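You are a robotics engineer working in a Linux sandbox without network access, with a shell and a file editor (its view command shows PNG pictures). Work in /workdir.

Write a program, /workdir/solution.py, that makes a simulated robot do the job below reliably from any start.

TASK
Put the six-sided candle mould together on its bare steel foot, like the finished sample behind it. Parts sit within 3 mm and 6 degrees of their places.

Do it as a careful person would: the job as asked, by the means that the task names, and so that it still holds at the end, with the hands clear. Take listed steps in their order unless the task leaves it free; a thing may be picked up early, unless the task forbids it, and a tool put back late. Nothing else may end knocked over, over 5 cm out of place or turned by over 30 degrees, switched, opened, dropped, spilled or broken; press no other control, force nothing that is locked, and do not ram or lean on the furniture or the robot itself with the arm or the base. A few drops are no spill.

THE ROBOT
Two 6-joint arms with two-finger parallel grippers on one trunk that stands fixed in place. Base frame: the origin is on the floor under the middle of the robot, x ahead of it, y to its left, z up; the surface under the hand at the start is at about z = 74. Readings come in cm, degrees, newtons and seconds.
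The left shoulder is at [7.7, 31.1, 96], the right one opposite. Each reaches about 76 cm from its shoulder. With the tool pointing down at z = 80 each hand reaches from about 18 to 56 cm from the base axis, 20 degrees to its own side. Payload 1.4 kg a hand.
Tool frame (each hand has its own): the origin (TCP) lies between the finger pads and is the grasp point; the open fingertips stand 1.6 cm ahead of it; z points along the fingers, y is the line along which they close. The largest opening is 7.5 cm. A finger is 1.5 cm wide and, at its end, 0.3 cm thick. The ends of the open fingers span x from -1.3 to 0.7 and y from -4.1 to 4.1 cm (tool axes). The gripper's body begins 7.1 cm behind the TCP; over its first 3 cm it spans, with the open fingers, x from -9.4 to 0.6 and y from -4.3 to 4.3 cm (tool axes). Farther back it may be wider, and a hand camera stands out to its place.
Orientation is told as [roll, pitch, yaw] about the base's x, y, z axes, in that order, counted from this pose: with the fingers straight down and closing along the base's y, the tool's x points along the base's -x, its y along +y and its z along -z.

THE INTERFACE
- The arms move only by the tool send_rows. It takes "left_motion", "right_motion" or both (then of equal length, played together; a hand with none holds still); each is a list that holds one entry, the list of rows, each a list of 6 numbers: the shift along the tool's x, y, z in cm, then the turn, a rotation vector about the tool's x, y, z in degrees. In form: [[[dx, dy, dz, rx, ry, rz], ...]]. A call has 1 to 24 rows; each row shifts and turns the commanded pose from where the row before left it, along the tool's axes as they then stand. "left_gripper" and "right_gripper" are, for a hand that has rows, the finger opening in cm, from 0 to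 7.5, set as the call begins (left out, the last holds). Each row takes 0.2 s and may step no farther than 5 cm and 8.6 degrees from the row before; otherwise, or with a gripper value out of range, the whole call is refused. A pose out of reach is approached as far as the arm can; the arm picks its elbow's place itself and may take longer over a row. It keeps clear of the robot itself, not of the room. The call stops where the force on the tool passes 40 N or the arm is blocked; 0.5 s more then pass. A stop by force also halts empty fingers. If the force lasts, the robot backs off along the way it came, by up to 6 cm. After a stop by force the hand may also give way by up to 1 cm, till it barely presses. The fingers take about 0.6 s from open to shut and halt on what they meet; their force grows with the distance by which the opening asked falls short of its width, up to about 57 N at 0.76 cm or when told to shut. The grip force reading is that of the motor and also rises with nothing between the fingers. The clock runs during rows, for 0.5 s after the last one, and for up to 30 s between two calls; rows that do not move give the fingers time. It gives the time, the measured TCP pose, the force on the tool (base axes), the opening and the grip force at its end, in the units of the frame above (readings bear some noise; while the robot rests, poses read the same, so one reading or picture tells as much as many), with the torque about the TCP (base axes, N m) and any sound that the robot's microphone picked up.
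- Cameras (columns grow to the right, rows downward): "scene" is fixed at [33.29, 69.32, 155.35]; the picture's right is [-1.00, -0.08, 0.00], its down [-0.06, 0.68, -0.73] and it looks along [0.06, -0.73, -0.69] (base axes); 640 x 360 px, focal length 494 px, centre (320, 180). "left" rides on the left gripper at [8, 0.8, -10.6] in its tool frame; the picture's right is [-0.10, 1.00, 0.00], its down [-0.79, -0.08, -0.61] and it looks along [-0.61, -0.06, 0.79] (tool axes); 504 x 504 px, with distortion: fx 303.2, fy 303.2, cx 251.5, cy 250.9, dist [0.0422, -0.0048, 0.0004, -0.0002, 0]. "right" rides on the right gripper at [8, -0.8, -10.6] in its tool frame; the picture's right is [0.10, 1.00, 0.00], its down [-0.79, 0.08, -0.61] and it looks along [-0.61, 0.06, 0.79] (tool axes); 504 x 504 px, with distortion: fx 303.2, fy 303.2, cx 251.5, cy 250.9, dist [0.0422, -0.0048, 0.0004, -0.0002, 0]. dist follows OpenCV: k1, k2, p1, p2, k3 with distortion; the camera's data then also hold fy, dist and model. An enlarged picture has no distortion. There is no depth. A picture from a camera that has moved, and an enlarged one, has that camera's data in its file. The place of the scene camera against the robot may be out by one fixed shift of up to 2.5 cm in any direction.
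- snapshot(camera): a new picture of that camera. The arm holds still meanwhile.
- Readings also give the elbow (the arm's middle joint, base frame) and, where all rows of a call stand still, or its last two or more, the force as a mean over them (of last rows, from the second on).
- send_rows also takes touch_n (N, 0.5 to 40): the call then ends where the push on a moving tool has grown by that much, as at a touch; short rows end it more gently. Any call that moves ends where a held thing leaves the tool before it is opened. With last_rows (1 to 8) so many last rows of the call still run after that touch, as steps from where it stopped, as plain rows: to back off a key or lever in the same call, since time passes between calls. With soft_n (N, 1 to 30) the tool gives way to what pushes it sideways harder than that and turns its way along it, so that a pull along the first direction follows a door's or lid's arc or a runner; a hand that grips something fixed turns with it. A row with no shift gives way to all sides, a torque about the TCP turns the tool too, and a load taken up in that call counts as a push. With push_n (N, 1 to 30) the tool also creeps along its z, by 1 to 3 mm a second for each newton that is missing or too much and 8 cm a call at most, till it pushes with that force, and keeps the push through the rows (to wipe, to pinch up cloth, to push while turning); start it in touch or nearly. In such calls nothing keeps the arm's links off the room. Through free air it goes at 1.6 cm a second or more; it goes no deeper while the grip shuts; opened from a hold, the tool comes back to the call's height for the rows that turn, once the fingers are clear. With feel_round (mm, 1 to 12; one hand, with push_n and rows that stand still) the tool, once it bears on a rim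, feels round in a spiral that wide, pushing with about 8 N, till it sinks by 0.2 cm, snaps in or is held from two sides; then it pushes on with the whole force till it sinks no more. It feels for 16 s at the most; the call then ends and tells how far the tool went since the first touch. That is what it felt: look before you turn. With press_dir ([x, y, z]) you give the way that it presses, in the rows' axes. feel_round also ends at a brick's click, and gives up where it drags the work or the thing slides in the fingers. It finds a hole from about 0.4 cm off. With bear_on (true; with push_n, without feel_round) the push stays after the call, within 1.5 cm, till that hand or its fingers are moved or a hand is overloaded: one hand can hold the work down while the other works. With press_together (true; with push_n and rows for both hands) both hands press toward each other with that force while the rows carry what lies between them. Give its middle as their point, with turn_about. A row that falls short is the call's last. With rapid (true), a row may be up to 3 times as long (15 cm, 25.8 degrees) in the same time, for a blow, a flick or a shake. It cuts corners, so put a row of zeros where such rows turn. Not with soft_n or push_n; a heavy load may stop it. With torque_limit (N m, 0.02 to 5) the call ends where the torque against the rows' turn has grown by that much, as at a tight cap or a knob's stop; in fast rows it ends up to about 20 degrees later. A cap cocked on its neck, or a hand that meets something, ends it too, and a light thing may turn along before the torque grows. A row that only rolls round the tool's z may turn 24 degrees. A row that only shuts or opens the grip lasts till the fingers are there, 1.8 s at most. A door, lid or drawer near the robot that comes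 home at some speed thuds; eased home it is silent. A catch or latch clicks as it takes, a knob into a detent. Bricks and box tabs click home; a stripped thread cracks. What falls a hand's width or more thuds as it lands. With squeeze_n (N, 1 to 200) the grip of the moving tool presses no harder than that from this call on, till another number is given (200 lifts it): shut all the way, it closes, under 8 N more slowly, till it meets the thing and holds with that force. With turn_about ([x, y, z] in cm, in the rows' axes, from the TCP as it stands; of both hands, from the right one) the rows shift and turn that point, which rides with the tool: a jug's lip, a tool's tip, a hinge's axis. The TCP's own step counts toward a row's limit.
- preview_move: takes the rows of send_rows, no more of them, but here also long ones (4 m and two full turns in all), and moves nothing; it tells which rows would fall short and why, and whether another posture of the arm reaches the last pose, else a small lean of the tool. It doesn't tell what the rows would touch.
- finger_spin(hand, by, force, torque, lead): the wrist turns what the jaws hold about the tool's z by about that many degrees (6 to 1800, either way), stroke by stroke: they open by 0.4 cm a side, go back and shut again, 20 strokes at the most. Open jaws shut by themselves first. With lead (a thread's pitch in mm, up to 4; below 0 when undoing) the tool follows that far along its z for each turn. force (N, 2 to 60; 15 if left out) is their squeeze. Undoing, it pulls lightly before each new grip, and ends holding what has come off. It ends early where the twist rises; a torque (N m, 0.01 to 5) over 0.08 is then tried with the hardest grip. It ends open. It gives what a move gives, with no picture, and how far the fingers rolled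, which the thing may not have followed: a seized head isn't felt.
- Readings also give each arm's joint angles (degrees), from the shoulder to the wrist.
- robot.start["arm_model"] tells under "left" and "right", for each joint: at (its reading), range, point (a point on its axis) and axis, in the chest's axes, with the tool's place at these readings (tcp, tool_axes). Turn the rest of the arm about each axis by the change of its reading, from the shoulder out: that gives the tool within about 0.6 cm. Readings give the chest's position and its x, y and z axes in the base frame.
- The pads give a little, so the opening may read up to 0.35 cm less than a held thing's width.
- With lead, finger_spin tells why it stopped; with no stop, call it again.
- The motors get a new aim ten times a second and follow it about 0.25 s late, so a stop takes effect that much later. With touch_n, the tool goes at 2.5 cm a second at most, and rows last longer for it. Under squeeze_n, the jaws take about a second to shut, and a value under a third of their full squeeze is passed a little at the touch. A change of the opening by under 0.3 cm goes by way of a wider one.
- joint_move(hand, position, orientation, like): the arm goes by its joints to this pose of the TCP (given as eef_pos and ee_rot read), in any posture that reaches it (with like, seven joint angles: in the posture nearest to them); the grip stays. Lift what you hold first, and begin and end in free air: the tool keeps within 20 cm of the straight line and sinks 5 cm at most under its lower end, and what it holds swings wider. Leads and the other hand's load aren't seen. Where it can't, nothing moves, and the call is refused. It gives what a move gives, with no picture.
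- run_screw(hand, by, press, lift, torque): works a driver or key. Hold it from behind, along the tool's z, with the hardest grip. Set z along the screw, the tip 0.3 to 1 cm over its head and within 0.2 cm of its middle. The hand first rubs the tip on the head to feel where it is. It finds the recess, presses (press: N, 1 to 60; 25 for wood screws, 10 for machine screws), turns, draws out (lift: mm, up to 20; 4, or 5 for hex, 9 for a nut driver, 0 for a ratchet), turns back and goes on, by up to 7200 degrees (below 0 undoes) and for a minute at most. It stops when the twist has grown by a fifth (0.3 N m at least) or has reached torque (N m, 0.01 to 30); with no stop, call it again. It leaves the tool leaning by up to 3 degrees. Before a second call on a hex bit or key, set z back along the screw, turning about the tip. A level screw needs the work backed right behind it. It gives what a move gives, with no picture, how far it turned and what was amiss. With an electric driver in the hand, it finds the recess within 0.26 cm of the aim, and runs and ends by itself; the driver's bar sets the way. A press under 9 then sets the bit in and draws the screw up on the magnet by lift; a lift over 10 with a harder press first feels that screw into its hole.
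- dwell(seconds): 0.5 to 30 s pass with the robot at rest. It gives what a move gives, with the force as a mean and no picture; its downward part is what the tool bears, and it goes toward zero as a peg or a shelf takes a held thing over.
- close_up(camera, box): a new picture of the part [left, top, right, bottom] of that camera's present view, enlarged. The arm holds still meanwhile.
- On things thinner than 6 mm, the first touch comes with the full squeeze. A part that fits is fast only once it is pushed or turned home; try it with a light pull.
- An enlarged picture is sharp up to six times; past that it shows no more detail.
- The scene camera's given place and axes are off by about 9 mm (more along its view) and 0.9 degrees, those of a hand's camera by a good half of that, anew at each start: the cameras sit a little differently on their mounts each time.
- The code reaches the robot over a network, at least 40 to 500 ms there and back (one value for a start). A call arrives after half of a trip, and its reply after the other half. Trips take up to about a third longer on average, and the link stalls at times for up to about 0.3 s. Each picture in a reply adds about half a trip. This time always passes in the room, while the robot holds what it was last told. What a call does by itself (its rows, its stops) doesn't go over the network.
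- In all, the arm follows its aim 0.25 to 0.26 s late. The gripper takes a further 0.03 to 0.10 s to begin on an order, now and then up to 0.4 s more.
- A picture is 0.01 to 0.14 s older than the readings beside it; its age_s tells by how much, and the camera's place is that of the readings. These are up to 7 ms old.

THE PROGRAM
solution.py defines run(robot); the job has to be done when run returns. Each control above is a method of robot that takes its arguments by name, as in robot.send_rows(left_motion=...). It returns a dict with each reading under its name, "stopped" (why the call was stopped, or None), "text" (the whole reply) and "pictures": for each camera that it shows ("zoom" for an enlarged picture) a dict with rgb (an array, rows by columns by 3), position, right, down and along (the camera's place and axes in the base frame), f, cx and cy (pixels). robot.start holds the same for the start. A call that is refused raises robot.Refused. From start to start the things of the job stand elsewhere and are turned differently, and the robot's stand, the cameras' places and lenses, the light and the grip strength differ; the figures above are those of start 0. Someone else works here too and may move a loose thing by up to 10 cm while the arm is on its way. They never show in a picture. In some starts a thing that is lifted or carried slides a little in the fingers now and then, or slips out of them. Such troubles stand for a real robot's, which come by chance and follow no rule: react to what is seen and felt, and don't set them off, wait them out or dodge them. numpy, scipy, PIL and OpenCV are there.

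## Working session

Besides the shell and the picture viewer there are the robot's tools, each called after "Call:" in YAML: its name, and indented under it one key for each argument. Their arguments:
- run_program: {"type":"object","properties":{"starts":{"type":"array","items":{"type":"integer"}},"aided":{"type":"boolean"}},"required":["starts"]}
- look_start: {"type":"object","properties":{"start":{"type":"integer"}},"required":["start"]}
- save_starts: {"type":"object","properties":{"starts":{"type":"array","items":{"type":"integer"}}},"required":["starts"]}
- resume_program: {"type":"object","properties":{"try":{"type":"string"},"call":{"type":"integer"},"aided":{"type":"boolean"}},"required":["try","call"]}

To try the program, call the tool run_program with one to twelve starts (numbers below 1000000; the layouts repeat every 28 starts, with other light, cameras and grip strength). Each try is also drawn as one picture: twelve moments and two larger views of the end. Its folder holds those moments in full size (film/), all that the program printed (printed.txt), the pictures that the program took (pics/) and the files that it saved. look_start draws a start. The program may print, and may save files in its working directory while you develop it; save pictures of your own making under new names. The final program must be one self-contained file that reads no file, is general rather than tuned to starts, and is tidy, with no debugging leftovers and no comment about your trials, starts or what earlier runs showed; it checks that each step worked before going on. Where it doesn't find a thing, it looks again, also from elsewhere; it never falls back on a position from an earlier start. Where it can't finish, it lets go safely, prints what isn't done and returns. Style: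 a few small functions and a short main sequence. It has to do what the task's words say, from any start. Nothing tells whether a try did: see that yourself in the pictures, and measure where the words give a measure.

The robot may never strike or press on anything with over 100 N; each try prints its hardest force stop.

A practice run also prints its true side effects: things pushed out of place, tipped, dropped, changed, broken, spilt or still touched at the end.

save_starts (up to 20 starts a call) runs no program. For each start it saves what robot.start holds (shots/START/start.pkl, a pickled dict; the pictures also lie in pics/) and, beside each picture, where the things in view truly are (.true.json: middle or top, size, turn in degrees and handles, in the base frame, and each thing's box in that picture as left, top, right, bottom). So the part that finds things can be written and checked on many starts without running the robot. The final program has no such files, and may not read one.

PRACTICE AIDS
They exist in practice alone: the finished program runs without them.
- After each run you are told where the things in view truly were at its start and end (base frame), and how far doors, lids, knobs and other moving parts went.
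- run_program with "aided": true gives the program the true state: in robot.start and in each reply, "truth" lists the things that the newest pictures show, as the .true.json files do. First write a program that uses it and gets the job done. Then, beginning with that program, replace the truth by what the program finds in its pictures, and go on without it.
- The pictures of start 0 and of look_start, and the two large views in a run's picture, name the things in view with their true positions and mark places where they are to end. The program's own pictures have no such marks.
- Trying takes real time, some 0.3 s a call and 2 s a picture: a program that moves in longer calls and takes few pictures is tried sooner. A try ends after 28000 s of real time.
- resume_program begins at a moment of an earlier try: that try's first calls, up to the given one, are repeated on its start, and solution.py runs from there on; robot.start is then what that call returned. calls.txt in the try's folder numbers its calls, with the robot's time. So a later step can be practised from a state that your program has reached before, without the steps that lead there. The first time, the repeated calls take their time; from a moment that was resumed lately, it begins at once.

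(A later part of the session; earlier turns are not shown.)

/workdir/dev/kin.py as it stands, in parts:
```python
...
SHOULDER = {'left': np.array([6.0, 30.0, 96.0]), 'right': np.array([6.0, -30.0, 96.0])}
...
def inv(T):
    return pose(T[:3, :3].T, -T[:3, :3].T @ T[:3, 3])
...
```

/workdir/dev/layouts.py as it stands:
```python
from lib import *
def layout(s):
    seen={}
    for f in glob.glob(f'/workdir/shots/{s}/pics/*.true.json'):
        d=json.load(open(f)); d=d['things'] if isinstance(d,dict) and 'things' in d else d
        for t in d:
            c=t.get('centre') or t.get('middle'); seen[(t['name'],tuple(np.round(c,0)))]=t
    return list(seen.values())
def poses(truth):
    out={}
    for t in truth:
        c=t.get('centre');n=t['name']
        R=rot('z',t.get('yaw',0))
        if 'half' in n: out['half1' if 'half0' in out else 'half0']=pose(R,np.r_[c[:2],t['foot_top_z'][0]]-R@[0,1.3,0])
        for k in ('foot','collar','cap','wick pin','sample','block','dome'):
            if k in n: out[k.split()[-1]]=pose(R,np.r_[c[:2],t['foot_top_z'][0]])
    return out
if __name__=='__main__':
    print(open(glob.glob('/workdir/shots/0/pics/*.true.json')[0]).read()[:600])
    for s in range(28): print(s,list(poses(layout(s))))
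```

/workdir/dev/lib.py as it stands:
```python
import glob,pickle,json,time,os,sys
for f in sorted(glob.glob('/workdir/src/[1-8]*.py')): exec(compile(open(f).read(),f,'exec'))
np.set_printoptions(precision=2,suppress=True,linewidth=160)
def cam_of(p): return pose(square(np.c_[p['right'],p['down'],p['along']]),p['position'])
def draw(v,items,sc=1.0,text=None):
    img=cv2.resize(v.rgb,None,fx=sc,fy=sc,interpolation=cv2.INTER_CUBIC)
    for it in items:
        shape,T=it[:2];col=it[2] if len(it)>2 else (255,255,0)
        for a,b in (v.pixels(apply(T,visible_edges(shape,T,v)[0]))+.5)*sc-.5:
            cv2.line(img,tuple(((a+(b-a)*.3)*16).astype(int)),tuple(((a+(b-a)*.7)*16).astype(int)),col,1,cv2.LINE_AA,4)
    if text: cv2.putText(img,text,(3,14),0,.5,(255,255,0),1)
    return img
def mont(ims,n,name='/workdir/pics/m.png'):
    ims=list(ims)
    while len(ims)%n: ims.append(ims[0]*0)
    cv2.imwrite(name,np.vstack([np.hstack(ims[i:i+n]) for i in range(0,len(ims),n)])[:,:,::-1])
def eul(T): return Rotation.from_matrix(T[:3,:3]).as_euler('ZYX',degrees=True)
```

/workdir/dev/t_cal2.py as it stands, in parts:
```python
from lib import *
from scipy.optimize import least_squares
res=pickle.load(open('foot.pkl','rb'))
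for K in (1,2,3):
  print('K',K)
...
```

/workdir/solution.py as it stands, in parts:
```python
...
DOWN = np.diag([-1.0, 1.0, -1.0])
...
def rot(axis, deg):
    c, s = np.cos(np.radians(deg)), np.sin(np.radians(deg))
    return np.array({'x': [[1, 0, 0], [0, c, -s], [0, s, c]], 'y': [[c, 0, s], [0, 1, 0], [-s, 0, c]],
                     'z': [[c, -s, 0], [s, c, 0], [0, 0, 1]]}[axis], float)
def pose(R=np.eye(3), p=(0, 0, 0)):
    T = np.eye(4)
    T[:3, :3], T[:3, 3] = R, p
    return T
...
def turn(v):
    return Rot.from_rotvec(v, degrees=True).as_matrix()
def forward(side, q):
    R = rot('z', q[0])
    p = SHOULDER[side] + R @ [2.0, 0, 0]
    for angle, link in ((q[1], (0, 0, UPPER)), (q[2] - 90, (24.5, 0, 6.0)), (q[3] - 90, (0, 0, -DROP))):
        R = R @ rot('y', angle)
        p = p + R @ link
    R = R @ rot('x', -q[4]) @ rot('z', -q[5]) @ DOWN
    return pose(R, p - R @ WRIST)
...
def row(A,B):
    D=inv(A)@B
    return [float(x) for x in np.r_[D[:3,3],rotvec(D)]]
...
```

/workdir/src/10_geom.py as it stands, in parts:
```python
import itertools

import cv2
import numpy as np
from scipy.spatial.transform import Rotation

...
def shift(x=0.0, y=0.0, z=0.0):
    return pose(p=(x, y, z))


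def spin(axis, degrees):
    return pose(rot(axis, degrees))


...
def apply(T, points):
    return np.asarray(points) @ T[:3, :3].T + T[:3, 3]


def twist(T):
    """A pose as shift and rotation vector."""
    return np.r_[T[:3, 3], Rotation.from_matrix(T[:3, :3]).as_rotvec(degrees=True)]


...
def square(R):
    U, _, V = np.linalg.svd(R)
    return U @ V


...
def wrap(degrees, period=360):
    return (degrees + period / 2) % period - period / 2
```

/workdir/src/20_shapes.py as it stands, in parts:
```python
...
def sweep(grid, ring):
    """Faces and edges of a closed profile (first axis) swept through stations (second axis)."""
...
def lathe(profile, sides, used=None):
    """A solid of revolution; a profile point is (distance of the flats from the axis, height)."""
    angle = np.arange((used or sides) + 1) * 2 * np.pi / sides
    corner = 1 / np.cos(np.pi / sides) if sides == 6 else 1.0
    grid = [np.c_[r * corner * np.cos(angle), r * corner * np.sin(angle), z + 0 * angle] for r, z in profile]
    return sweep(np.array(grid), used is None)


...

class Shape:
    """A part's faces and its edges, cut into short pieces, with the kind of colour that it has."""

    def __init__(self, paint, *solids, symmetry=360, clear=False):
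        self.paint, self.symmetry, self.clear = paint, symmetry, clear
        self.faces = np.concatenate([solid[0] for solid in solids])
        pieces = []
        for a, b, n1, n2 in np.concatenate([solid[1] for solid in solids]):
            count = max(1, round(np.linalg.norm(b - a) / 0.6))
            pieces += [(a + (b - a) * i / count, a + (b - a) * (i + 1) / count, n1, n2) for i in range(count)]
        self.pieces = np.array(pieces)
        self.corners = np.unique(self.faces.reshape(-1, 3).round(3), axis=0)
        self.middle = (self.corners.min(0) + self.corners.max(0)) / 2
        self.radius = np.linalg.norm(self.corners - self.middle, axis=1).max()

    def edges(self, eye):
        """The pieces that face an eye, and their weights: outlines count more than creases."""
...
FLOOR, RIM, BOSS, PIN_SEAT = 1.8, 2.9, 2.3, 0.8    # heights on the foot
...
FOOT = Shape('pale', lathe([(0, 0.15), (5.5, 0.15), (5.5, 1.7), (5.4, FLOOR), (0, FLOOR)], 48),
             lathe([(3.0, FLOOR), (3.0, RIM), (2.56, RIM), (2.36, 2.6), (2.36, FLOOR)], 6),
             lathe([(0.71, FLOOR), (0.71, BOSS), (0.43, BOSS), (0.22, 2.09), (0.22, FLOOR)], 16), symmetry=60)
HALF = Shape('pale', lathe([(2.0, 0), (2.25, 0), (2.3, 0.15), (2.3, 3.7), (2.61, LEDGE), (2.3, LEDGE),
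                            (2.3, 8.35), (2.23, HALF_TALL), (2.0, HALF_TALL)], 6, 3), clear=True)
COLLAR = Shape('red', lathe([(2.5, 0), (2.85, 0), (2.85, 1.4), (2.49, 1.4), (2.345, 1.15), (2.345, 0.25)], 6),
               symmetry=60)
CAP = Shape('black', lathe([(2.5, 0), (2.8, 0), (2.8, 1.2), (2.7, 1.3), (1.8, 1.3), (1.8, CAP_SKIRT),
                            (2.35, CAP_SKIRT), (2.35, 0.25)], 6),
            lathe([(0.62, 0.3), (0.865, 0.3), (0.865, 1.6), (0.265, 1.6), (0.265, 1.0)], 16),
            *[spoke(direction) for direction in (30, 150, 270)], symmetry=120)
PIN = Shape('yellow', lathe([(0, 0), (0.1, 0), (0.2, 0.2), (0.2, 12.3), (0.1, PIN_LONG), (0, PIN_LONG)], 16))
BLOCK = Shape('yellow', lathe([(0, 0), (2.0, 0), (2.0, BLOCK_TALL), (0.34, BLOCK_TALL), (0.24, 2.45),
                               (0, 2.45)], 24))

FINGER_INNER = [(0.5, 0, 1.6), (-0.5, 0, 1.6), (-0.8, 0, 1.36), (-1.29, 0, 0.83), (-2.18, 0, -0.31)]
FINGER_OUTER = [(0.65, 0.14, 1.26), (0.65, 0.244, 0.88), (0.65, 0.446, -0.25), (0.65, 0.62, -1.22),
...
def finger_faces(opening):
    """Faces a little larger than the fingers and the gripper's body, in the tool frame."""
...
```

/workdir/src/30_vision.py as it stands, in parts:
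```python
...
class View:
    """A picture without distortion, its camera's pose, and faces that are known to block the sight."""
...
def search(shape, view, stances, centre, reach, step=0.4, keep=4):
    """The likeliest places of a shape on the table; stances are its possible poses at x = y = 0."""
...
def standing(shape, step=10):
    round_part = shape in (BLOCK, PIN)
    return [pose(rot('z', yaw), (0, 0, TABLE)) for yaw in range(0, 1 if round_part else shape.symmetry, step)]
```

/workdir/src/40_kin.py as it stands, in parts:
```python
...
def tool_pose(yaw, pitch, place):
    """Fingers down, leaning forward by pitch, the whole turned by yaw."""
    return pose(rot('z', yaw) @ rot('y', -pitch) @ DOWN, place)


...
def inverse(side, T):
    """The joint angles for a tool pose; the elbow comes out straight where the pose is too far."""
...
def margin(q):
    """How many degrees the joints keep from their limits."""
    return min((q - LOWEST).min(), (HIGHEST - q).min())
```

```bash
cd /workdir && python - <<'E'
import re
s=open('src/20_shapes.py').read()
s=s.replace('''class Shape:
''','''def box(xs, ys, zs):
    section = [(0, 0), (0, 1), (1, 1), (1, 0)]
    return sweep(np.array([[(x, ys[i], zs[j]) for x in xs] for i, j in section], float), False)


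def cloud(faces, spacing):
    """Points that cover faces."""
    points = []
    for a, b, c, d in faces:
        u, v = (np.linspace(0, 1, 2 + int(np.linalg.norm(side, axis=1).max() / spacing))[:, None]
                for side in ([b - a, c - d], [d - a, c - b]))
        points.append(((a + (b - a) * u) * (1 - v[:, None]) + (d + (c - d) * u) * v[:, None]).reshape(-1, 3))
    points = np.concatenate(points)
    return points[np.unique((points / spacing * 1.5).round(), axis=0, return_index=True)[1]]


class Shape:
''')
s=s.replace('''        self.radius = np.linalg.norm(self.corners - self.middle, axis=1).max()
''','''        self.radius = np.linalg.norm(self.corners - self.middle, axis=1).max()
        self.cloud = cloud(self.faces, 0.7)
''')
s=s.replace('''FINGER_INNER =''','''PLINTH = 2.4
SAMPLE = Shape('pale', box((-6.5, 6.5), (-6, 6), (0, PLINTH)),
               lathe([(0, 2.4), (5.5, 2.4), (5.5, 4.2), (3.3, 5.3), (3.3, 13.4), (0.3, 13.4), (0.3, 15.7)], 12))

FINGER_INNER =''')
s+='''

@functools.cache
def hand_cloud(opening):
    """Points on the fingers, the gripper's body, the wrist and the camera, in the tool frame."""
    bulk = [box((-9.6, 0.9), (-4.6, 4.6), (-10, -7))[0], box((-9.6, 0.9), (-5.5, 5.5), (-24, -10))[0],
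            box((0.9, 10.2), (-2.6, 2.6), (-13.6, -9.6))[0]]
    return np.r_[cloud(finger_faces(opening)[:-1], 0.8), cloud(np.concatenate(bulk), 1.5)]
'''
open('src/20_shapes.py','w').write(s)
s=open('src/10_geom.py').read()
s=s.replace('import itertools\n','import functools\nimport itertools\n').replace('from scipy.spatial.transform','from scipy.optimize import least_squares\nfrom scipy.spatial import cKDTree\nfrom scipy.spatial.transform')
open('src/10_geom.py','w').write(s)
E
cd dev && cat > t_reach.py <<'E'
from layouts import *
def reach_in(pitch, depth, centred=None):
    plate = np.array([(0.65,0,-3.0),(0.65,0,1.6),(-0.5,0,1.6),(-1.29,0,0.83),(-2.18,0,-0.31)])
    pts=apply(tool_pose(0,pitch,(0,0,0)),np.concatenate([np.linspace(a,b,30) for a,b in itertools.pairwise(plate)]))
    low=pts[:,2].min();x=pts[pts[:,2]<=low+(centred or depth),0]
    return tool_pose(0,pitch,(-(x.min()+x.max())/2,0,-low-depth))
P=(0,8,15,22,29,36)
GR={HALF:[(p,spin('z',a)@shift(0,2.15,8.5)@spin('z',f)@reach_in(p,1.15)) for a in(-60,0,60) for f in (0,180) for p in P+(43,50)],
 COLLAR:[(p,spin('z',a)@shift(0,0,1.4)@reach_in(p,1.15)) for a in range(0,360,60) for p in P],
 CAP:[(p,spin('z',a)@shift(0,0,1.3)@reach_in(p,1.05)) for a in range(0,360,60) for p in P],
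 PIN:[(p,spin('z',a)@shift(0,0,12.5)@reach_in(p,2.2,.7)) for a in range(0,360,20) for p in P+(43,50)]}
OP={HALF:2.4,COLLAR:7.5,CAP:7.5,PIN:3}
SH={'half0':HALF,'half1':HALF,'collar':COLLAR,'cap':CAP,'pin':PIN,'foot':FOOT,'block':BLOCK,'sample':SAMPLE}
def cost(side,T,op,tree,up):
    qs=[inverse(side,shift(0,0,h)@T) for h in (0,up)]
    m=min(map(margin,qs))
    if m<4: return np.inf,m,0
    c=tree.query(apply(T,hand_cloud(op)),distance_upper_bound=5)[0].min()
    if c<.5: return np.inf,m,c
    return (max(0,14-m)/8)**2+max(0,2-c)**2+(qs[0][5]/70)**2,m,min(c,5)
for s in range(28):
    W=poses(layout(s));F=W['foot']
    W['sample']=shift(F[0,3]+17.5,F[1,3]+2,74);W['block']=shift(*W['pin'][:2,3],74)
    def plan(n,goals,placed):
        sh=SH[n];best=(np.inf,)
        ob=np.concatenate([apply(placed.get(k,W[k]),SH[k].cloud) for k in SH if k!=n])
        tree=cKDTree(ob);tree2=cKDTree(np.concatenate([apply(placed.get(k,W[k]),SH[k].cloud) for k in SH if k!=n and k not in placed]))
        for side in SHOULDER:
            for p,G in GR[sh]:
                a=cost(side,W[n]@G,OP[sh],tree,{HALF:6,PIN:11,COLLAR:11,CAP:14}[sh])
                if a[0]==np.inf: continue
                for g in goals:
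                    b=cost(side,g@G,OP[sh],tree2,{HALF:6,PIN:11,COLLAR:6,CAP:5}[sh])
                    c=a[0]+b[0]+((p-15)/20)**2
                    if c<best[0]: best=(c,side[0],p,min(a[1],b[1]),min(a[2],b[2]))
        return best
    fm=lambda b:'  ---- none ---- ' if b[0]==np.inf else '%4.1f %s p%2d m%2d c%.1f'%b
    H=[F@shift(0,0,FLOOR)@spin('z',a) for a in (0,180)]
    out=[fm(plan(n,[g],{})) for n in('half0','half1') for g in H]
    pl={'half0':H[0],'half1':H[1]}
    out.append(fm(plan('collar',[F@shift(0,0,5.8)@spin('z',a) for a in range(0,360,60)],pl)));pl['collar']=F@shift(0,0,5.8)
    out.append(fm(plan('pin',[F@shift(0,0,.8)@spin('z',a) for a in range(0,360,20)],pl)));pl['pin']=F@shift(0,0,.8)
    out.append(fm(plan('cap',[F@shift(0,0,9.4)@spin('z',a) for a in range(0,360,120)],pl)))
    print('%2d'%s,' | '.join(out))
E
time python t_reach.py
```

```text
 0  0.0 l p15 m16 c3.8 |   ---- none ----  |  3.2 l p29 m12 c3.3 |  0.2 l p15 m16 c5.0 |  0.1 r p22 m14 c3.0 |  2.0 r p43 m28 c5.0 |  0.8 r p29 m32 c5.0
 1  0.5 l p29 m25 c4.6 |   ---- none ----  |   ---- none ----  |  0.6 l p29 m18 c3.6 |  0.1 r p15 m27 c1.9 |  0.1 r p22 m17 c5.0 |  0.0 r p15 m21 c5.0
 2  1.6 l p29 m25 c5.0 |  2.2 l p36 m26 c5.0 |  0.0 r p15 m20 c4.6 |  5.0 r p 8 m 6 c5.0 |  0.1 r p15 m27 c3.0 |  0.1 r p22 m17 c5.0 |  0.4 r p22 m36 c1.5
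 3  2.0 l p15 m11 c5.0 |  0.5 l p15 m28 c5.0 |  2.4 l p15 m11 c4.6 |  0.3 l p15 m28 c5.0 |  0.3 r p22 m12 c3.0 |  0.5 l p29 m26 c5.0 |  0.2 l p22 m42 c1.7
 4  1.3 l p22 m13 c5.0 |  0.4 r p15 m31 c5.0 |  0.6 r p15 m21 c5.0 |  1.3 r p15 m22 c5.0 |  0.0 l p15 m24 c3.1 |  0.0 r p15 m15 c5.0 |  0.4 r p15 m32 c4.2
 5  0.8 r p15 m25 c5.0 |  1.0 l p15 m20 c5.0 |  3.5 l p15 m 8 c5.0 |  0.1 l p15 m19 c5.0 |  0.1 r p15 m42 c3.1 |  0.0 r p15 m20 c5.0 |  0.6 r p15 m32 c3.3
 6  3.8 r p43 m18 c4.2 |  0.7 r p22 m15 c5.0 |  3.6 r p43 m18 c2.3 |  0.9 r p22 m15 c4.3 |  0.2 r p22 m24 c3.0 |  0.5 r p29 m14 c5.0 |  0.7 r p22 m16 c5.0
 7  0.0 r p15 m30 c5.0 |  3.3 l p29 m 8 c5.0 |  1.1 r p15 m13 c5.0 |  0.9 r p22 m25 c5.0 |  0.1 r p15 m36 c3.1 |  0.1 r p22 m14 c5.0 |  0.4 r p15 m31 c5.0
 8  0.1 l p15 m16 c5.0 |  3.0 l p15 m12 c5.0 |  2.9 l p43 m29 c4.3 |  2.8 r p36 m 8 c3.5 |  0.2 l p15 m25 c2.1 |  1.1 r p36 m32 c5.0 |  0.0 l p15 m18 c4.1
 9   ---- none ----  |  0.0 l p15 m19 c5.0 |  2.5 r p29 m11 c5.0 |  0.4 r p15 m14 c5.0 |  0.0 r p15 m31 c3.1 |  1.1 r p36 m21 c5.0 |  0.6 r p22 m37 c2.4
10  1.8 l p29 m32 c5.0 |  1.6 l p29 m13 c5.0 |   ---- none ----  |  1.2 l p29 m13 c4.2 |  0.1 l p22 m16 c3.0 |  2.0 r p43 m28 c5.0 |  1.6 r p36 m27 c5.0
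11  5.4 r p22 m 4 c5.0 |  0.1 r p15 m23 c5.0 |  0.7 l p22 m16 c5.0 |  1.4 l p15 m13 c5.0 |  0.2 r p15 m31 c2.8 |  0.1 r p22 m21 c5.0 |  0.0 l p15 m22 c5.0
12   ---- none ----  |  0.3 r p22 m11 c5.0 |  0.6 l p29 m25 c4.0 |   ---- none ----  |  0.2 r p15 m27 c1.9 |  0.1 r p22 m17 c5.0 |  0.0 r p15 m21 c3.4
13  2.2 l p22 m10 c5.0 |  0.5 l p15 m24 c5.0 |  2.1 l p22 m10 c5.0 |  0.6 l p15 m24 c5.0 |  0.3 l p15 m31 c1.5 |  2.0 r p43 m32 c5.0 |  0.4 l p22 m 9 c4.7
14   ---- none ----  |  0.0 l p15 m24 c5.0 |  1.4 l p22 m17 c5.0 |  0.8 l p15 m17 c5.0 |  0.0 l p15 m28 c3.1 |  2.0 r p43 m27 c5.0 |  1.4 r p36 m32 c5.0
15  1.1 r p15 m22 c5.0 |  0.3 l p15 m19 c5.0 |  0.2 r p15 m35 c5.0 |  1.8 l p15 m11 c5.0 |  0.1 r p15 m42 c3.1 |  0.1 r p22 m21 c5.0 |  0.3 r p15 m30 c5.0
16  0.4 l p22 m29 c5.0 |  3.6 l p29 m 8 c5.0 |  1.5 r p15 m15 c5.0 |  0.7 r p15 m24 c3.9 |  0.0 r p15 m36 c3.1 |  0.1 r p22 m24 c5.0 |  0.0 r p15 m31 c5.0
17  2.1 l p22 m10 c5.0 |  0.6 l p15 m14 c5.0 |  1.3 l p22 m10 c5.0 |  0.8 l p15 m19 c5.0 |  0.1 l p15 m31 c2.9 |  2.0 l p43 m17 c5.0 |  1.1 l p36 m32 c2.4
18  1.5 l p22 m22 c5.0 |  1.1 l p22 m13 c5.0 |  0.2 l p22 m22 c5.0 |  2.1 r p22 m12 c5.0 |  0.0 r p15 m12 c3.1 |  0.5 r p29 m28 c5.0 |  0.6 r p22 m29 c1.7
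19  0.8 l p15 m18 c5.0 |  1.1 l p15 m26 c5.0 |  0.6 l p15 m22 c3.8 |  1.8 l p22 m12 c5.0 |  0.1 l p15 m39 c2.2 |  0.5 l p22 m 9 c5.0 |  0.1 l p22 m25 c5.0
20  1.0 l p22 m22 c5.0 |  1.4 l p22 m13 c4.3 |  3.9 l p36 m11 c4.1 |  0.3 l p22 m19 c5.0 |  0.1 r p15 m12 c3.1 |  0.5 r p29 m13 c5.0 |  0.2 r p22 m30 c5.0
21  3.5 l p 0 m13 c4.8 |  0.0 l p15 m37 c5.0 |  1.2 l p15 m25 c5.0 |  0.7 l p15 m31 c5.0 |  0.0 l p15 m16 c3.1 |  0.1 l p22 m19 c5.0 |  0.5 r p22 m31 c2.3
22  0.5 l p15 m16 c5.0 |  1.8 l p15 m11 c5.0 |  1.7 l p29 m13 c5.0 |  0.8 l p15 m11 c5.0 |  0.1 l p15 m25 c3.1 |  1.1 r p36 m32 c5.0 |  0.4 l p22 m26 c5.0
23  1.1 l p15 m19 c5.0 |  0.8 l p15 m25 c5.0 |  1.0 l p15 m19 c5.0 |  0.9 l p15 m25 c5.0 |  0.0 l p15 m34 c3.1 |  1.1 l p36 m20 c3.9 |  0.9 r p29 m34 c5.0
24  2.8 l p15 m10 c5.0 |  0.3 l p15 m28 c4.9 |  3.7 l p 0 m 8 c4.8 |  0.0 l p15 m28 c4.3 |  0.0 r p15 m38 c3.1 |  0.0 r p15 m14 c5.0 |  0.0 r p15 m32 c5.0
25  1.4 l p29 m13 c4.0 |  1.1 l p22 m19 c5.0 |  3.9 l p29 m 9 c5.0 |  0.1 l p15 m16 c5.0 |  0.1 l p15 m25 c3.1 |  1.1 r p36 m32 c5.0 |  0.0 l p15 m18 c4.9
26  3.5 r p43 m18 c2.1 |  1.2 r p29 m22 c5.0 |  7.3 r p50 m 7 c1.0 |  0.5 r p22 m15 c5.0 |  0.1 r p22 m24 c2.8 |  0.5 r p29 m14 c5.0 |  1.1 r p36 m29 c3.6
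27  1.3 l p15 m11 c4.9 |  0.7 l p15 m23 c5.0 |  1.0 l p22 m15 c5.0 |  1.5 l p22 m19 c5.0 |  0.0 r p15 m22 c3.1 |  1.1 r p36 m35 c5.0 |  0.6 r p22 m19 c3.9
real	0m37.506s
user	0m37.602s
sys	0m0.047s
```

```bash
cd /workdir/dev && cat > t_search.py <<'E'
from layouts import *
res=pickle.load(open('foot.pkl','rb'));ims=[]
SH={'half':HALF,'collar':COLLAR,'cap':CAP,'block':BLOCK,'foot':FOOT}
for s in (0,4,6,9,11,18):
    L=pickle.load(open(f'/workdir/runs/009_start{s}/log.pkl','rb'))
    W=poses(layout(s));W['block']=shift(*W['pin'][:2,3],74)
    for n in ('left','right'):
        p=[l for l in L if l[0]=='survey' and l[1]==n][0]
        E,CF,sc,Ft,M,Mt=res[(s,n)][0]
        cam=Ft@inv(CF)
        v=View(p[2],cam,apply(cam@inv(Mt),finger_faces(7.5)));items=[]
        for k,sh in SH.items():
            t=time.time()
            c=search(sh,v,standing(sh,15),Ft[:3,3]+[-4,-3,0],28,0.5,keep=5)
            o=''
            for sc,T in c:
                d=min((np.linalg.norm(apply(T,sh.middle)-apply(W[j],sh.middle)),wrap(eul(T)[0]-eul(W[j])[0],sh.symmetry)) for j in W if j.startswith(k))
                o+=' [%.2f %s]'%(sc,'%.1f,%d'%d if d[0]<2.5 else 'X')
            items+=[(sh,T) for _,T in c[:2 if sh is HALF else 1]]
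            print(s,n[0],k,o,round(time.time()-t,1))
        ims.append(draw(v,items,text=f'{s} {n}'))
mont(ims,4)
E
python t_search.py
```

```text
0 l half  [0.31 0.5,-2] [0.31 0.3,-5] [0.27 1.2,-62] [0.25 X] [0.24 X] 1.6
0 l collar  [0.42 0.2,-5] [0.28 0.3,25] [0.13 X] [0.01 X] [0.00 X] 0.2
0 l cap  [0.22 X] [0.21 X] [0.18 X] [0.17 X] [0.11 X] 0.7
0 l block  [0.38 0.3,0] [0.16 X] [0.15 X] [0.08 X] [0.08 X] 0.2
0 l foot  [0.39 0.5,0] [0.31 0.5,-30] [0.30 X] [0.27 X] [0.17 X] 0.4
0 r half  [0.30 0.6,9] [0.29 0.1,-2] [0.26 X] [0.25 X] [0.24 X] 1.8
0 r collar  [0.39 0.3,-5] [0.25 0.2,25] [0.07 1.8,10] [0.01 X] [-0.01 X] 0.3
0 r cap  [0.20 X] [0.18 X] [0.16 0.3,56] [0.16 0.3,-4] [0.15 X] 0.7
0 r block  [0.39 0.5,0] [0.14 X] [0.10 X] [0.09 X] [0.08 X] 0.2
0 r foot  [0.31 X] [0.30 0.5,-15] [0.30 0.7,15] [0.25 X] [0.20 1.1,15] 0.5
4 l half  [0.38 0.4,6] [0.35 0.1,-4] [0.31 1.5,55] [0.26 1.3,66] [0.25 X] 1.4
4 l collar  [0.14 X] [0.12 X] [0.08 X] [0.08 X] [0.06 X] 0.3
4 l cap  [0.30 0.1,4] [0.29 0.1,-56] [0.22 0.4,-26] [0.22 0.4,34] [0.17 1.6,-56] 0.8
4 l block  [0.32 0.1,0] [0.15 X] [0.15 X] [0.11 X] [0.07 X] 0.2
4 l foot  [0.36 0.5,0] [0.31 0.5,-30] [0.26 1.1,0] [0.24 X] [0.22 X] 0.4
4 r half  [0.32 0.3,-9] [0.31 0.1,-4] [0.26 X] [0.22 X] [0.22 X] 1.4
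4 r collar  [0.15 X] [0.11 X] [0.11 X] [0.10 0.8,-18] [0.09 0.4,12] 0.3
4 r cap  [0.30 0.1,4] [0.27 0.1,-56] [0.20 0.6,-26] [0.20 0.6,34] [0.13 X] 0.7
4 r block  [0.38 0.4,0] [0.13 X] [0.11 X] [0.08 X] [0.06 X] 0.2
4 r foot  [0.38 0.0,0] [0.31 0.5,-30] [0.26 X] [0.23 X] [0.17 X] 0.4
6 l half  [0.39 0.2,-3] [0.37 0.4,-1] [0.26 1.6,44] [0.25 X] [0.24 X] 1.7
6 l collar  [0.41 0.1,-1] [0.28 0.1,28] [0.08 X] [0.07 X] 0.2
6 l cap  [0.28 0.4,5] [0.27 0.4,-55] [0.25 0.2,50] [0.22 0.4,-25] [0.19 X] 0.7
6 l block  [0.17 0.7,0] [0.16 X] [0.14 X] [0.08 X] [0.07 X] 0.2
6 l foot  [0.30 0.5,-15] [0.29 0.7,15] [0.28 X] [0.24 1.1,15] [0.24 X] 0.5
6 r half  [0.32 0.4,-1] [0.30 0.2,-3] [0.24 1.2,59] [0.23 X] [0.23 1.2,57] 1.9
6 r collar  [0.47 0.1,-1] [0.25 0.1,28] [0.03 X] [-0.00 X] 0.3
6 r cap  [0.27 0.2,5] [0.26 0.4,-55] [0.24 0.2,50] [0.19 X] [0.19 X] 0.7
6 r block  [0.27 0.4,0] [0.16 X] [0.14 X] [0.08 X] [0.06 X] 0.2
6 r foot  [0.34 0.5,0] [0.29 0.7,-30] [0.29 X] [0.25 X] [0.23 X] 0.5
9 l half  [0.37 0.1,7] [0.33 0.2,-7] [0.25 X] [0.23 1.2,-53] [0.22 1.6,52] 1.5
9 l collar  [0.39 0.3,1] [0.25 0.3,-29] [0.18 1.4,1] [0.13 X] [0.12 X] 0.3
9 l cap  [0.36 0.1,-1] [0.33 0.1,59] [0.22 0.1,-16] [0.19 X] [0.18 X] 0.7
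9 l block  [0.19 1.0,0] [0.14 X] [0.10 X] 0.2
9 l foot  [0.36 0.7,0] [0.29 0.0,-30] [0.28 X] [0.27 1.1,15] [0.23 X] 0.4
9 r half  [0.34 0.4,-7] [0.26 0.4,7] [0.25 1.2,-37] [0.24 X] [0.23 1.0,67] 1.7
9 r collar  [0.45 0.3,1] [0.27 0.3,-29] [0.14 X] [0.14 X] [0.01 X] 0.3
9 r cap  [0.30 0.1,-1] [0.28 0.1,59] [0.24 0.1,-16] [0.21 X] [0.20 X] 0.8
9 r block  [0.35 0.6,0] [0.14 X] [0.11 X] [0.11 X] [0.07 X] 0.2
9 r foot  [0.36 0.0,0] [0.30 0.5,-30] [0.27 X] [0.23 X] [0.16 X] 0.5
11 l half  [0.28 0.2,-2] [0.26 X] [0.23 X] [0.20 X] [0.20 X] 1.6
11 l collar  [0.46 0.1,-1] [0.31 0.1,14] [0.13 X] [0.12 X] [0.09 2.0,29] 0.3
11 l cap  [0.30 0.2,7] [0.29 0.2,-7] [0.27 0.2,52] [0.21 X] [0.21 1.1,-37] 0.8
11 l block  [0.42 0.1,0] [0.15 X] [0.13 X] [0.09 X] [0.05 X] 0.2
11 l foot  [0.35 0.7,0] [0.29 0.7,-30] [0.27 X] [0.27 1.0,15] [0.25 X] 0.5
11 r half  [0.36 0.2,-4] [0.30 0.2,-2] [0.25 X] [0.24 X] [0.22 0.9,26] 1.7
11 r collar  [0.48 0.1,-1] [0.28 0.5,14] [0.15 X] [0.11 X] [0.06 X] 0.3
11 r cap  [0.28 0.3,7] [0.28 0.3,-7] [0.26 0.3,52] [0.23 X] [0.20 X] 0.8
11 r block  [0.42 0.1,0] [0.15 X] [0.11 X] [0.09 X] [0.04 X] 0.2
11 r foot  [0.37 0.0,0] [0.30 0.5,-30] [0.28 X] [0.23 X] [0.17 X] 0.4
18 l half  [0.38 0.1,-4] [0.29 0.2,8] [0.27 X] [0.24 X] [0.23 1.5,41] 1.6
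18 l collar  [0.41 0.2,0] [0.22 0.2,-30] [0.05 X] [0.05 X] [0.02 2.4,-15] 0.2
18 l cap  [0.29 0.4,-56] [0.29 0.4,4] [0.25 0.4,49] [0.21 0.8,-26] [0.21 X] 0.8
18 l block  [0.39 0.3,0] [0.18 X] [0.16 X] [0.11 X] [0.11 X] 0.2
18 l foot  [0.33 0.7,0] [0.29 0.0,-30] [0.28 X] [0.27 1.1,15] [0.26 X] 0.5
18 r half  [0.31 0.1,-4] [0.26 0.2,-7] [0.25 X] [0.23 X] [0.23 1.2,-82] 1.7
18 r collar  [0.49 0.2,0] [0.23 0.2,-30] [0.01 X] 0.2
18 r cap  [0.21 X] [0.19 0.9,4] [0.19 0.9,-56] [0.18 0.9,49] [0.18 X] 0.7
18 r block  [0.43 0.4,0] [0.13 X] [0.12 1.7,0] [0.12 X] [0.07 X] 0.2
18 r foot  [0.36 0.0,0] [0.30 X] [0.29 0.5,-30] [0.24 X] [0.17 X] 0.5
```

View /workdir/pics/m.png

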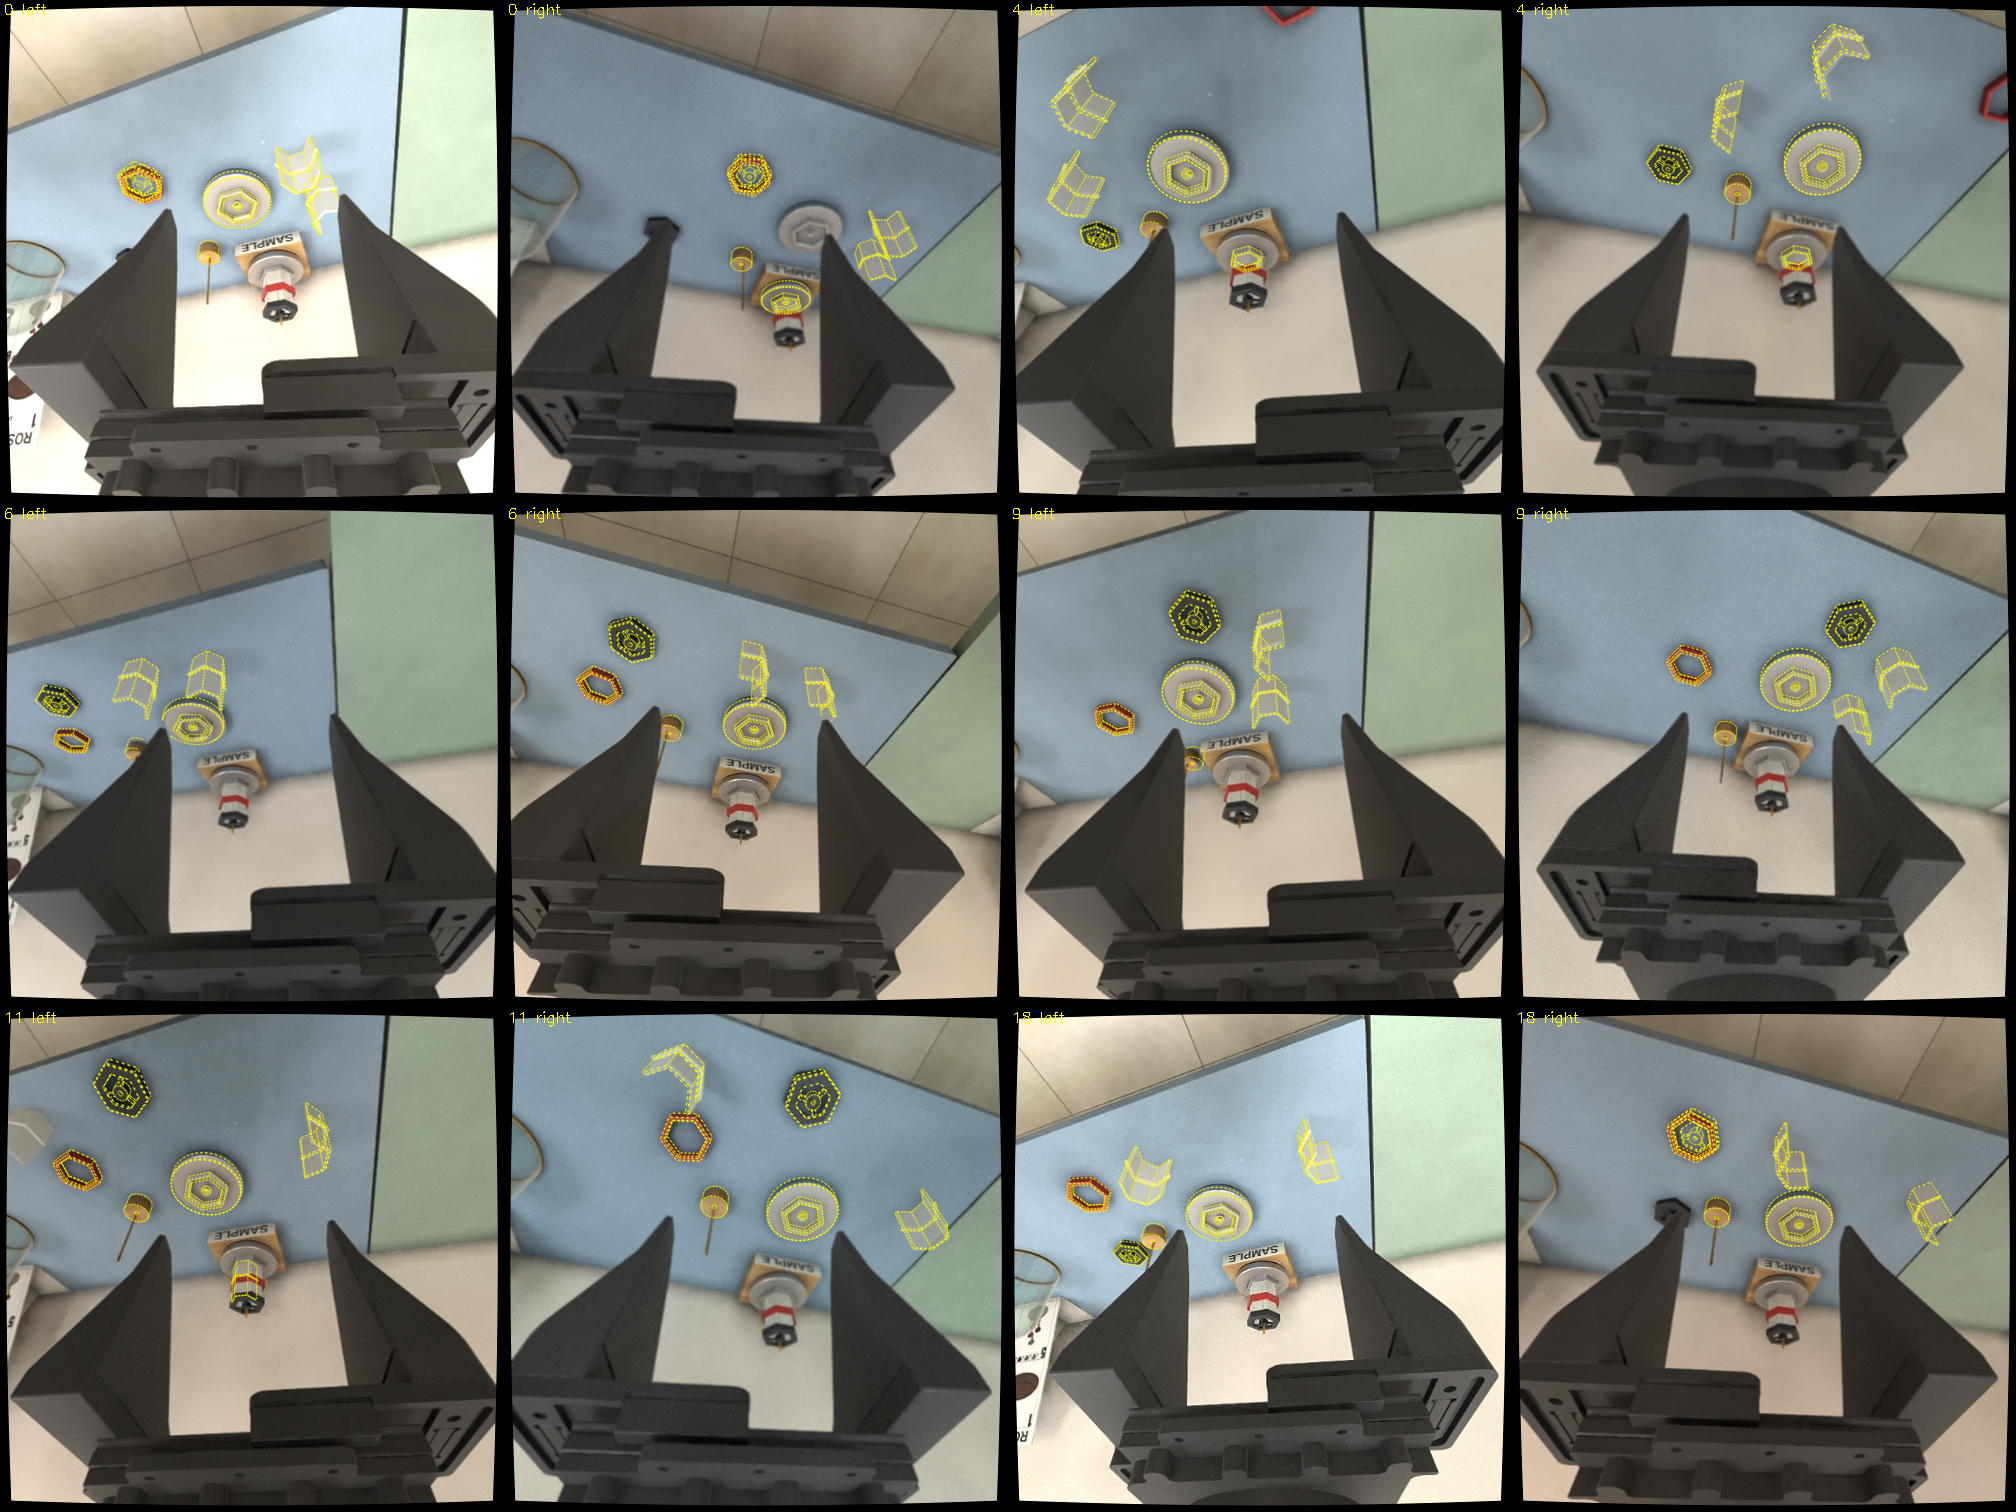

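```bash
cd /workdir && cat > src/50_arm.py <<'E'


# ---------------------------------------------------------------- arms

FRICTION = np.array([0.4, 0.9, 0.7, 0.5, 0.5, 0.5])    # how far each joint trails its aim
TREMOR = np.array([1.0, 1.5, -1.5, 1.3, 1.3, 1.3])     # a shake of the aims that just frees the joints
OPEN = 7.5


class Trouble(Exception):
    """A step has not worked."""


def camera_pose(picture):
    return pose(square(np.c_[picture['right'], picture['down'], picture['along']]), picture['position'])


def between(A, B, share):
    turned = Rotation.from_matrix(A[:3, :3].T @ B[:3, :3]).as_rotvec(degrees=True)
    return pose(A[:3, :3] @ turn(turned * share), A[:3, 3] + (B[:3, 3] - A[:3, 3]) * share)


def apart(A, B):
    """Distance and angle between two poses."""
    change = twist(inv(A) @ B)
    return np.linalg.norm(change[:3]), np.linalg.norm(change[3:])


class Arm:
    """One arm with its gripper and camera. Poses are true ones: the joints' offsets are allowed for."""

    def __init__(self, robot, side):
        self.robot, self.side = robot, side
        self.note(robot.start)
        self.aim, self.offset = self.joints, np.zeros(6)
        self.told_mount = self.mount = inv(self.tool) @ camera_pose(robot.start['pictures'][side])
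        self.load, self.grip = None, None    # the part in the hand and its pose in the tool frame

    def note(self, reply):
        R = Rotation.from_euler('xyz', reply[self.side + '_ee_rot'], degrees=True).as_matrix() @ DOWN
        self.joints = inverse(self.side, pose(R, reply[self.side + '_eef_pos']))
        self.opening = reply[self.side + '_opening']

    @property
    def tool(self):
        return forward(self.side, self.joints + self.offset)

    def solve(self, T):
        return inverse(self.side, T) - self.offset

    def send(self, aims, **options):
        """Runs through joint aims, one a row."""
        for first in range(0, len(aims), 24):
            batch = [self.aim, *aims[first:first + 24]]
            poses = [forward(self.side, q) for q in batch]
            rows = [twist(inv(A) @ B).tolist() for A, B in itertools.pairwise(poses)]
            reply = self.robot.send_rows(**{self.side + '_motion': [rows]}, **options)
            self.note(reply)
            if reply['stopped'] or np.abs(self.joints - batch[-1]).max() > 6:
                self.aim = self.joints
                raise Trouble(f"the {self.side} arm stopped: {reply['stopped'] or 'it fell short'}")
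            self.aim = batch[-1]

    def fingers(self, opening, squeeze=200):
        self.send([self.aim] * 7, **{self.side + '_gripper': opening}, squeeze_n=squeeze)

    def swing(self, goal, step=3.5):
        """Goes to joint angles the shortest way."""
        length, angle = apart(forward(self.side, self.aim), forward(self.side, goal))
        count = int(max(length / step, angle / step / 1.6, np.abs(goal - self.aim).max() / step)) + 2
        self.send(list(np.linspace(self.aim, goal, count + 1)[1:]))

    def line(self, goal, step=1.0, shake=0.0):
        """Goes straight to a pose, the aims leading by what friction takes."""
        start = self.tool
        length, angle = apart(start, goal)
        count = int(max(length, angle / 2) / step) + 2
        path = np.array([self.solve(between(start, goal, share)) for share in np.linspace(0, 1, count + 1)])
        if min(map(margin, path)) < 1.5:
            raise Trouble(f'the {self.side} arm does not reach')
        lead = FRICTION * np.tanh(np.gradient(path, axis=0) * count / max(length, 0.3) / 0.15)
        self.send([*(path + lead), path[-1] + lead[-1]])

    def settle(self, goal):
        """Shakes the friction out of the joints, so that they come to rest close to a pose near by."""
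        q = self.solve(goal)
        if margin(q) < 1.5:
            raise Trouble(f'the {self.side} arm does not reach')
        self.send([q + TREMOR * (-1) ** i * max(0.0, 1 - i / 16) for i in range(19)])
        miss = self.joints - self.aim
        self.aim = self.aim + miss - np.clip(miss, -0.3, 0.3) * 0.6
E
cat > dev/build.py <<'E'
import glob,sys
fs=sorted(glob.glob('/workdir/src/[1-8]*.py'))+['/workdir/dev/'+a for a in sys.argv[1:]]
open('/workdir/solution.py','w').write(''.join(open(f).read() for f in fs))
E
cat > dev/x_move.py <<'E'

np.set_printoptions(precision=2,suppress=True,linewidth=160)
def run(robot):
    L=Arm(robot,'left');A=Arm(robot,'right')
    L.swing(L.solve(tool_pose(0,12,[27,36,103])))
    T=tool_pose(30,18,[48,0,97]);A.swing(A.solve(T));q=A.solve(T)
    print('after swing',A.joints-q)
    for t in (0.5,1,3,8):
        A.note(robot.dwell(seconds=t));print('dwell',t,A.joints-q)
    for i in range(4):
        A.settle(T);print('settle',A.joints-q,A.aim-q,A.tool[:3,3]-T[:3,3])
    for amp in (0.7,1,1.5,2.5):
        A.settle(T);j=A.joints;a=A.aim
        A.send([a+amp*np.array([1,1,-1,1,1,1]),a,a]);print('pulse',amp,A.joints-j)
    R=rot('z',-30)
    for mode in ('lead','shake1','shake.7','lead+.5'):
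      for d in (0.3,0.6,1.5):
        out=[]
        for rep in range(3):
            A.swing(q+np.random.default_rng(rep).normal(size=6)*2);A.settle(T);A.settle(T);S=A.tool;G=shift(0,0,-d)@S
            if mode=='lead':A.line(G,0.15)
            else:
                n=int(d/.1)+2;k={'shake1':1,'shake.7':.7,'lead+.5':.5}[mode];dq=A.solve(G)-A.solve(S);ld=(mode=='lead+.5')*.5*FRICTION*np.tanh(dq/d/.15)
                A.send([A.solve(between(S,G,i/n))+ld+k*TREMOR*(-1)**i for i in range(n+1)]+[A.solve(G)+ld+k*TREMOR*(-1)**(n+1)*.5,A.solve(G)+ld,A.solve(G)+ld])
            out.append(R@(A.tool[:3,3]-G[:3,3]))
        print(mode,d,*out)
E
python dev/build.py x_move.py
```

```text
(no output)
```

Call:
run_program:
  starts: [24,9]
  aided: true

```text
start 24: the program crashed; ended at 8 s after 2 calls; force stops 0; side effects: none; picture: runs/010_start24/film.png
truly, at the start (base frame, cm): brass wick pin middle [49.6, -16.4, 80.7], turned -73.0 degrees; clear mould half middle [38.1, 18.1, 78.2], turned 137.0 degrees; clear mould half middle [47.0, 12.5, 78.2], turned 92.0 degrees; red collar middle [27.1, 5.9, 74.7], turned -124.0 degrees; black centring cap middle [29.6, -12.1, 74.8], turned 157.0 degrees; mould foot middle [40.0, -1.0, 75.4], turned -90.0 degrees; pin block middle [49.8, -16.4, 75.3], turned -73.0 degrees; finished sample middle [57.5, 1.0, 81.9], turned -90.0 degrees; glass dome middle [42.0, -45.0, 83.1], turned -90.0 degrees
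truly, at the end (base frame, cm): brass wick pin middle [49.6, -16.4, 80.7], turned -73.0 degrees; clear mould half middle [38.1, 18.1, 78.2], turned 137.0 degrees; clear mould half middle [47.0, 12.5, 78.2], turned 92.0 degrees; red collar middle [27.1, 5.9, 74.7], turned -124.0 degrees; black centring cap middle [29.6, -12.1, 74.8], turned 157.0 degrees; finished sample middle [57.5, 1.0, 81.9], turned -90.0 degrees; mould foot middle [40.0, -1.0, 75.4], turned -90.0 degrees; pin block middle [49.8, -16.4, 75.3], turned -73.0 degrees
Traceback (most recent call last):
  File "solution.py", line 531, in run
    T=tool_pose(30,18,[48,0,97]);A.swing(A.solve(T));q=A.solve(T)
                                 ~~~~~~~^^^^^^^^^^^^
  File "solution.py", line 505, in swing
    self.send(list(np.linspace(self.aim, goal, count + 1)[1:]))
    ~~~~~~~~~^^^^^^^^^^^^^^^^^^^^^^^^^^^^^^^^^^^^^^^^^^^^^^^^^^
  File "solution.py", line 495, in send
    raise Trouble(f"the {self.side} arm stopped: {reply['stopped'] or 'it fell short'}")
<run_path>.Trouble: the right arm stopped: it fell short

start 9: the program crashed; ended at 23 s after 6 calls; force stops 0; side effects: none; picture: runs/010_start9/film.png
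truly, at the start (base frame, cm): brass wick pin middle [59.4, -9.0, 80.7], turned -87.0 degrees; clear mould half middle [46.2, 9.6, 78.2], turned 83.0 degrees; clear mould half middle [37.2, 11.0, 78.2], turned 157.0 degrees; red collar middle [47.2, -17.4, 74.7], turned -91.0 degrees; black centring cap middle [33.9, 2.5, 74.8], turned 1.0 degrees; mould foot middle [45.0, -1.0, 75.4], turned -90.0 degrees; finished sample middle [62.5, 1.0, 81.9], turned -90.0 degrees; glass dome middle [47.0, -45.0, 83.1], turned -90.0 degrees; pin block middle [59.6, -9.1, 75.3], turned -87.0 degrees
truly, at the end (base frame, cm): brass wick pin middle [59.4, -9.0, 80.7], turned -87.0 degrees; clear mould half middle [46.2, 9.6, 78.2], turned 83.0 degrees; clear mould half middle [37.2, 11.0, 78.2], turned 157.0 degrees; red collar middle [47.2, -17.4, 74.7], turned -91.0 degrees; black centring cap middle [33.9, 2.5, 74.8], turned 1.0 degrees; mould foot middle [45.0, -1.0, 75.4], turned -90.0 degrees; finished sample middle [62.5, 1.0, 81.9], turned -90.0 degrees; pin block middle [59.6, -9.1, 75.3], turned -87.0 degrees; wall rest middle [32.0, 58.0, 74.9], turned -90.0 degrees
after swing [-0.1  -0.97  0.88 -0.63 -0.21  0.64]
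dwell 0.5 [-0.13 -2.05  3.48 -1.86 -0.25  0.62]
dwell 1 [-0.12 -1.66  2.66 -1.43 -0.25  0.63]
dwell 3 [-0.11 -2.32  3.99 -2.2  -0.23  0.64]
dwell 8 [-0.07 -2.28  3.85 -2.2  -0.24  0.57]
Traceback (most recent call last):
  File "solution.py", line 536, in run
    A.settle(T);print('settle',A.joints-q,A.aim-q,A.tool[:3,3]-T[:3,3])
    ~~~~~~~~^^^
  File "solution.py", line 522, in settle
    raise Trouble(f'the {self.side} arm does not reach')
<run_path>.Trouble: the right arm does not reach
```

```bash
cd /workdir && python - <<'E'
s=open('src/50_arm.py').read()
s=s.replace('''        """Runs through joint aims, one a row."""
''','''        """Runs through joint aims, one a row."""
        if min(map(margin, aims)) < min(margin(self.aim), 0):
            raise Trouble(f'the {self.side} arm does not reach')
''')
s=s.replace('''        if min(map(margin, path)) < 1.5:
            raise Trouble(f'the {self.side} arm does not reach')
''','').replace('''        if margin(q) < 1.5:
            raise Trouble(f'the {self.side} arm does not reach')
''','')
open('src/50_arm.py','w').write(s)
E
sed -i 's/tool_pose(30,18,\[48,0,97\])/tool_pose(30,22,[43,-4,91])/' dev/x_move.py; python dev/build.py x_move.py; cd dev; python -c "
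from lib import *
print(inverse('right',tool_pose(30,22,[43,-4,91])),inverse('right',tool_pose(30,18,[48,0,97])))"
```

```text
[35.35 30.47 82.01 45.61  2.    4.96] [35.64 61.47 13.76 86.85  1.74  5.37]
```

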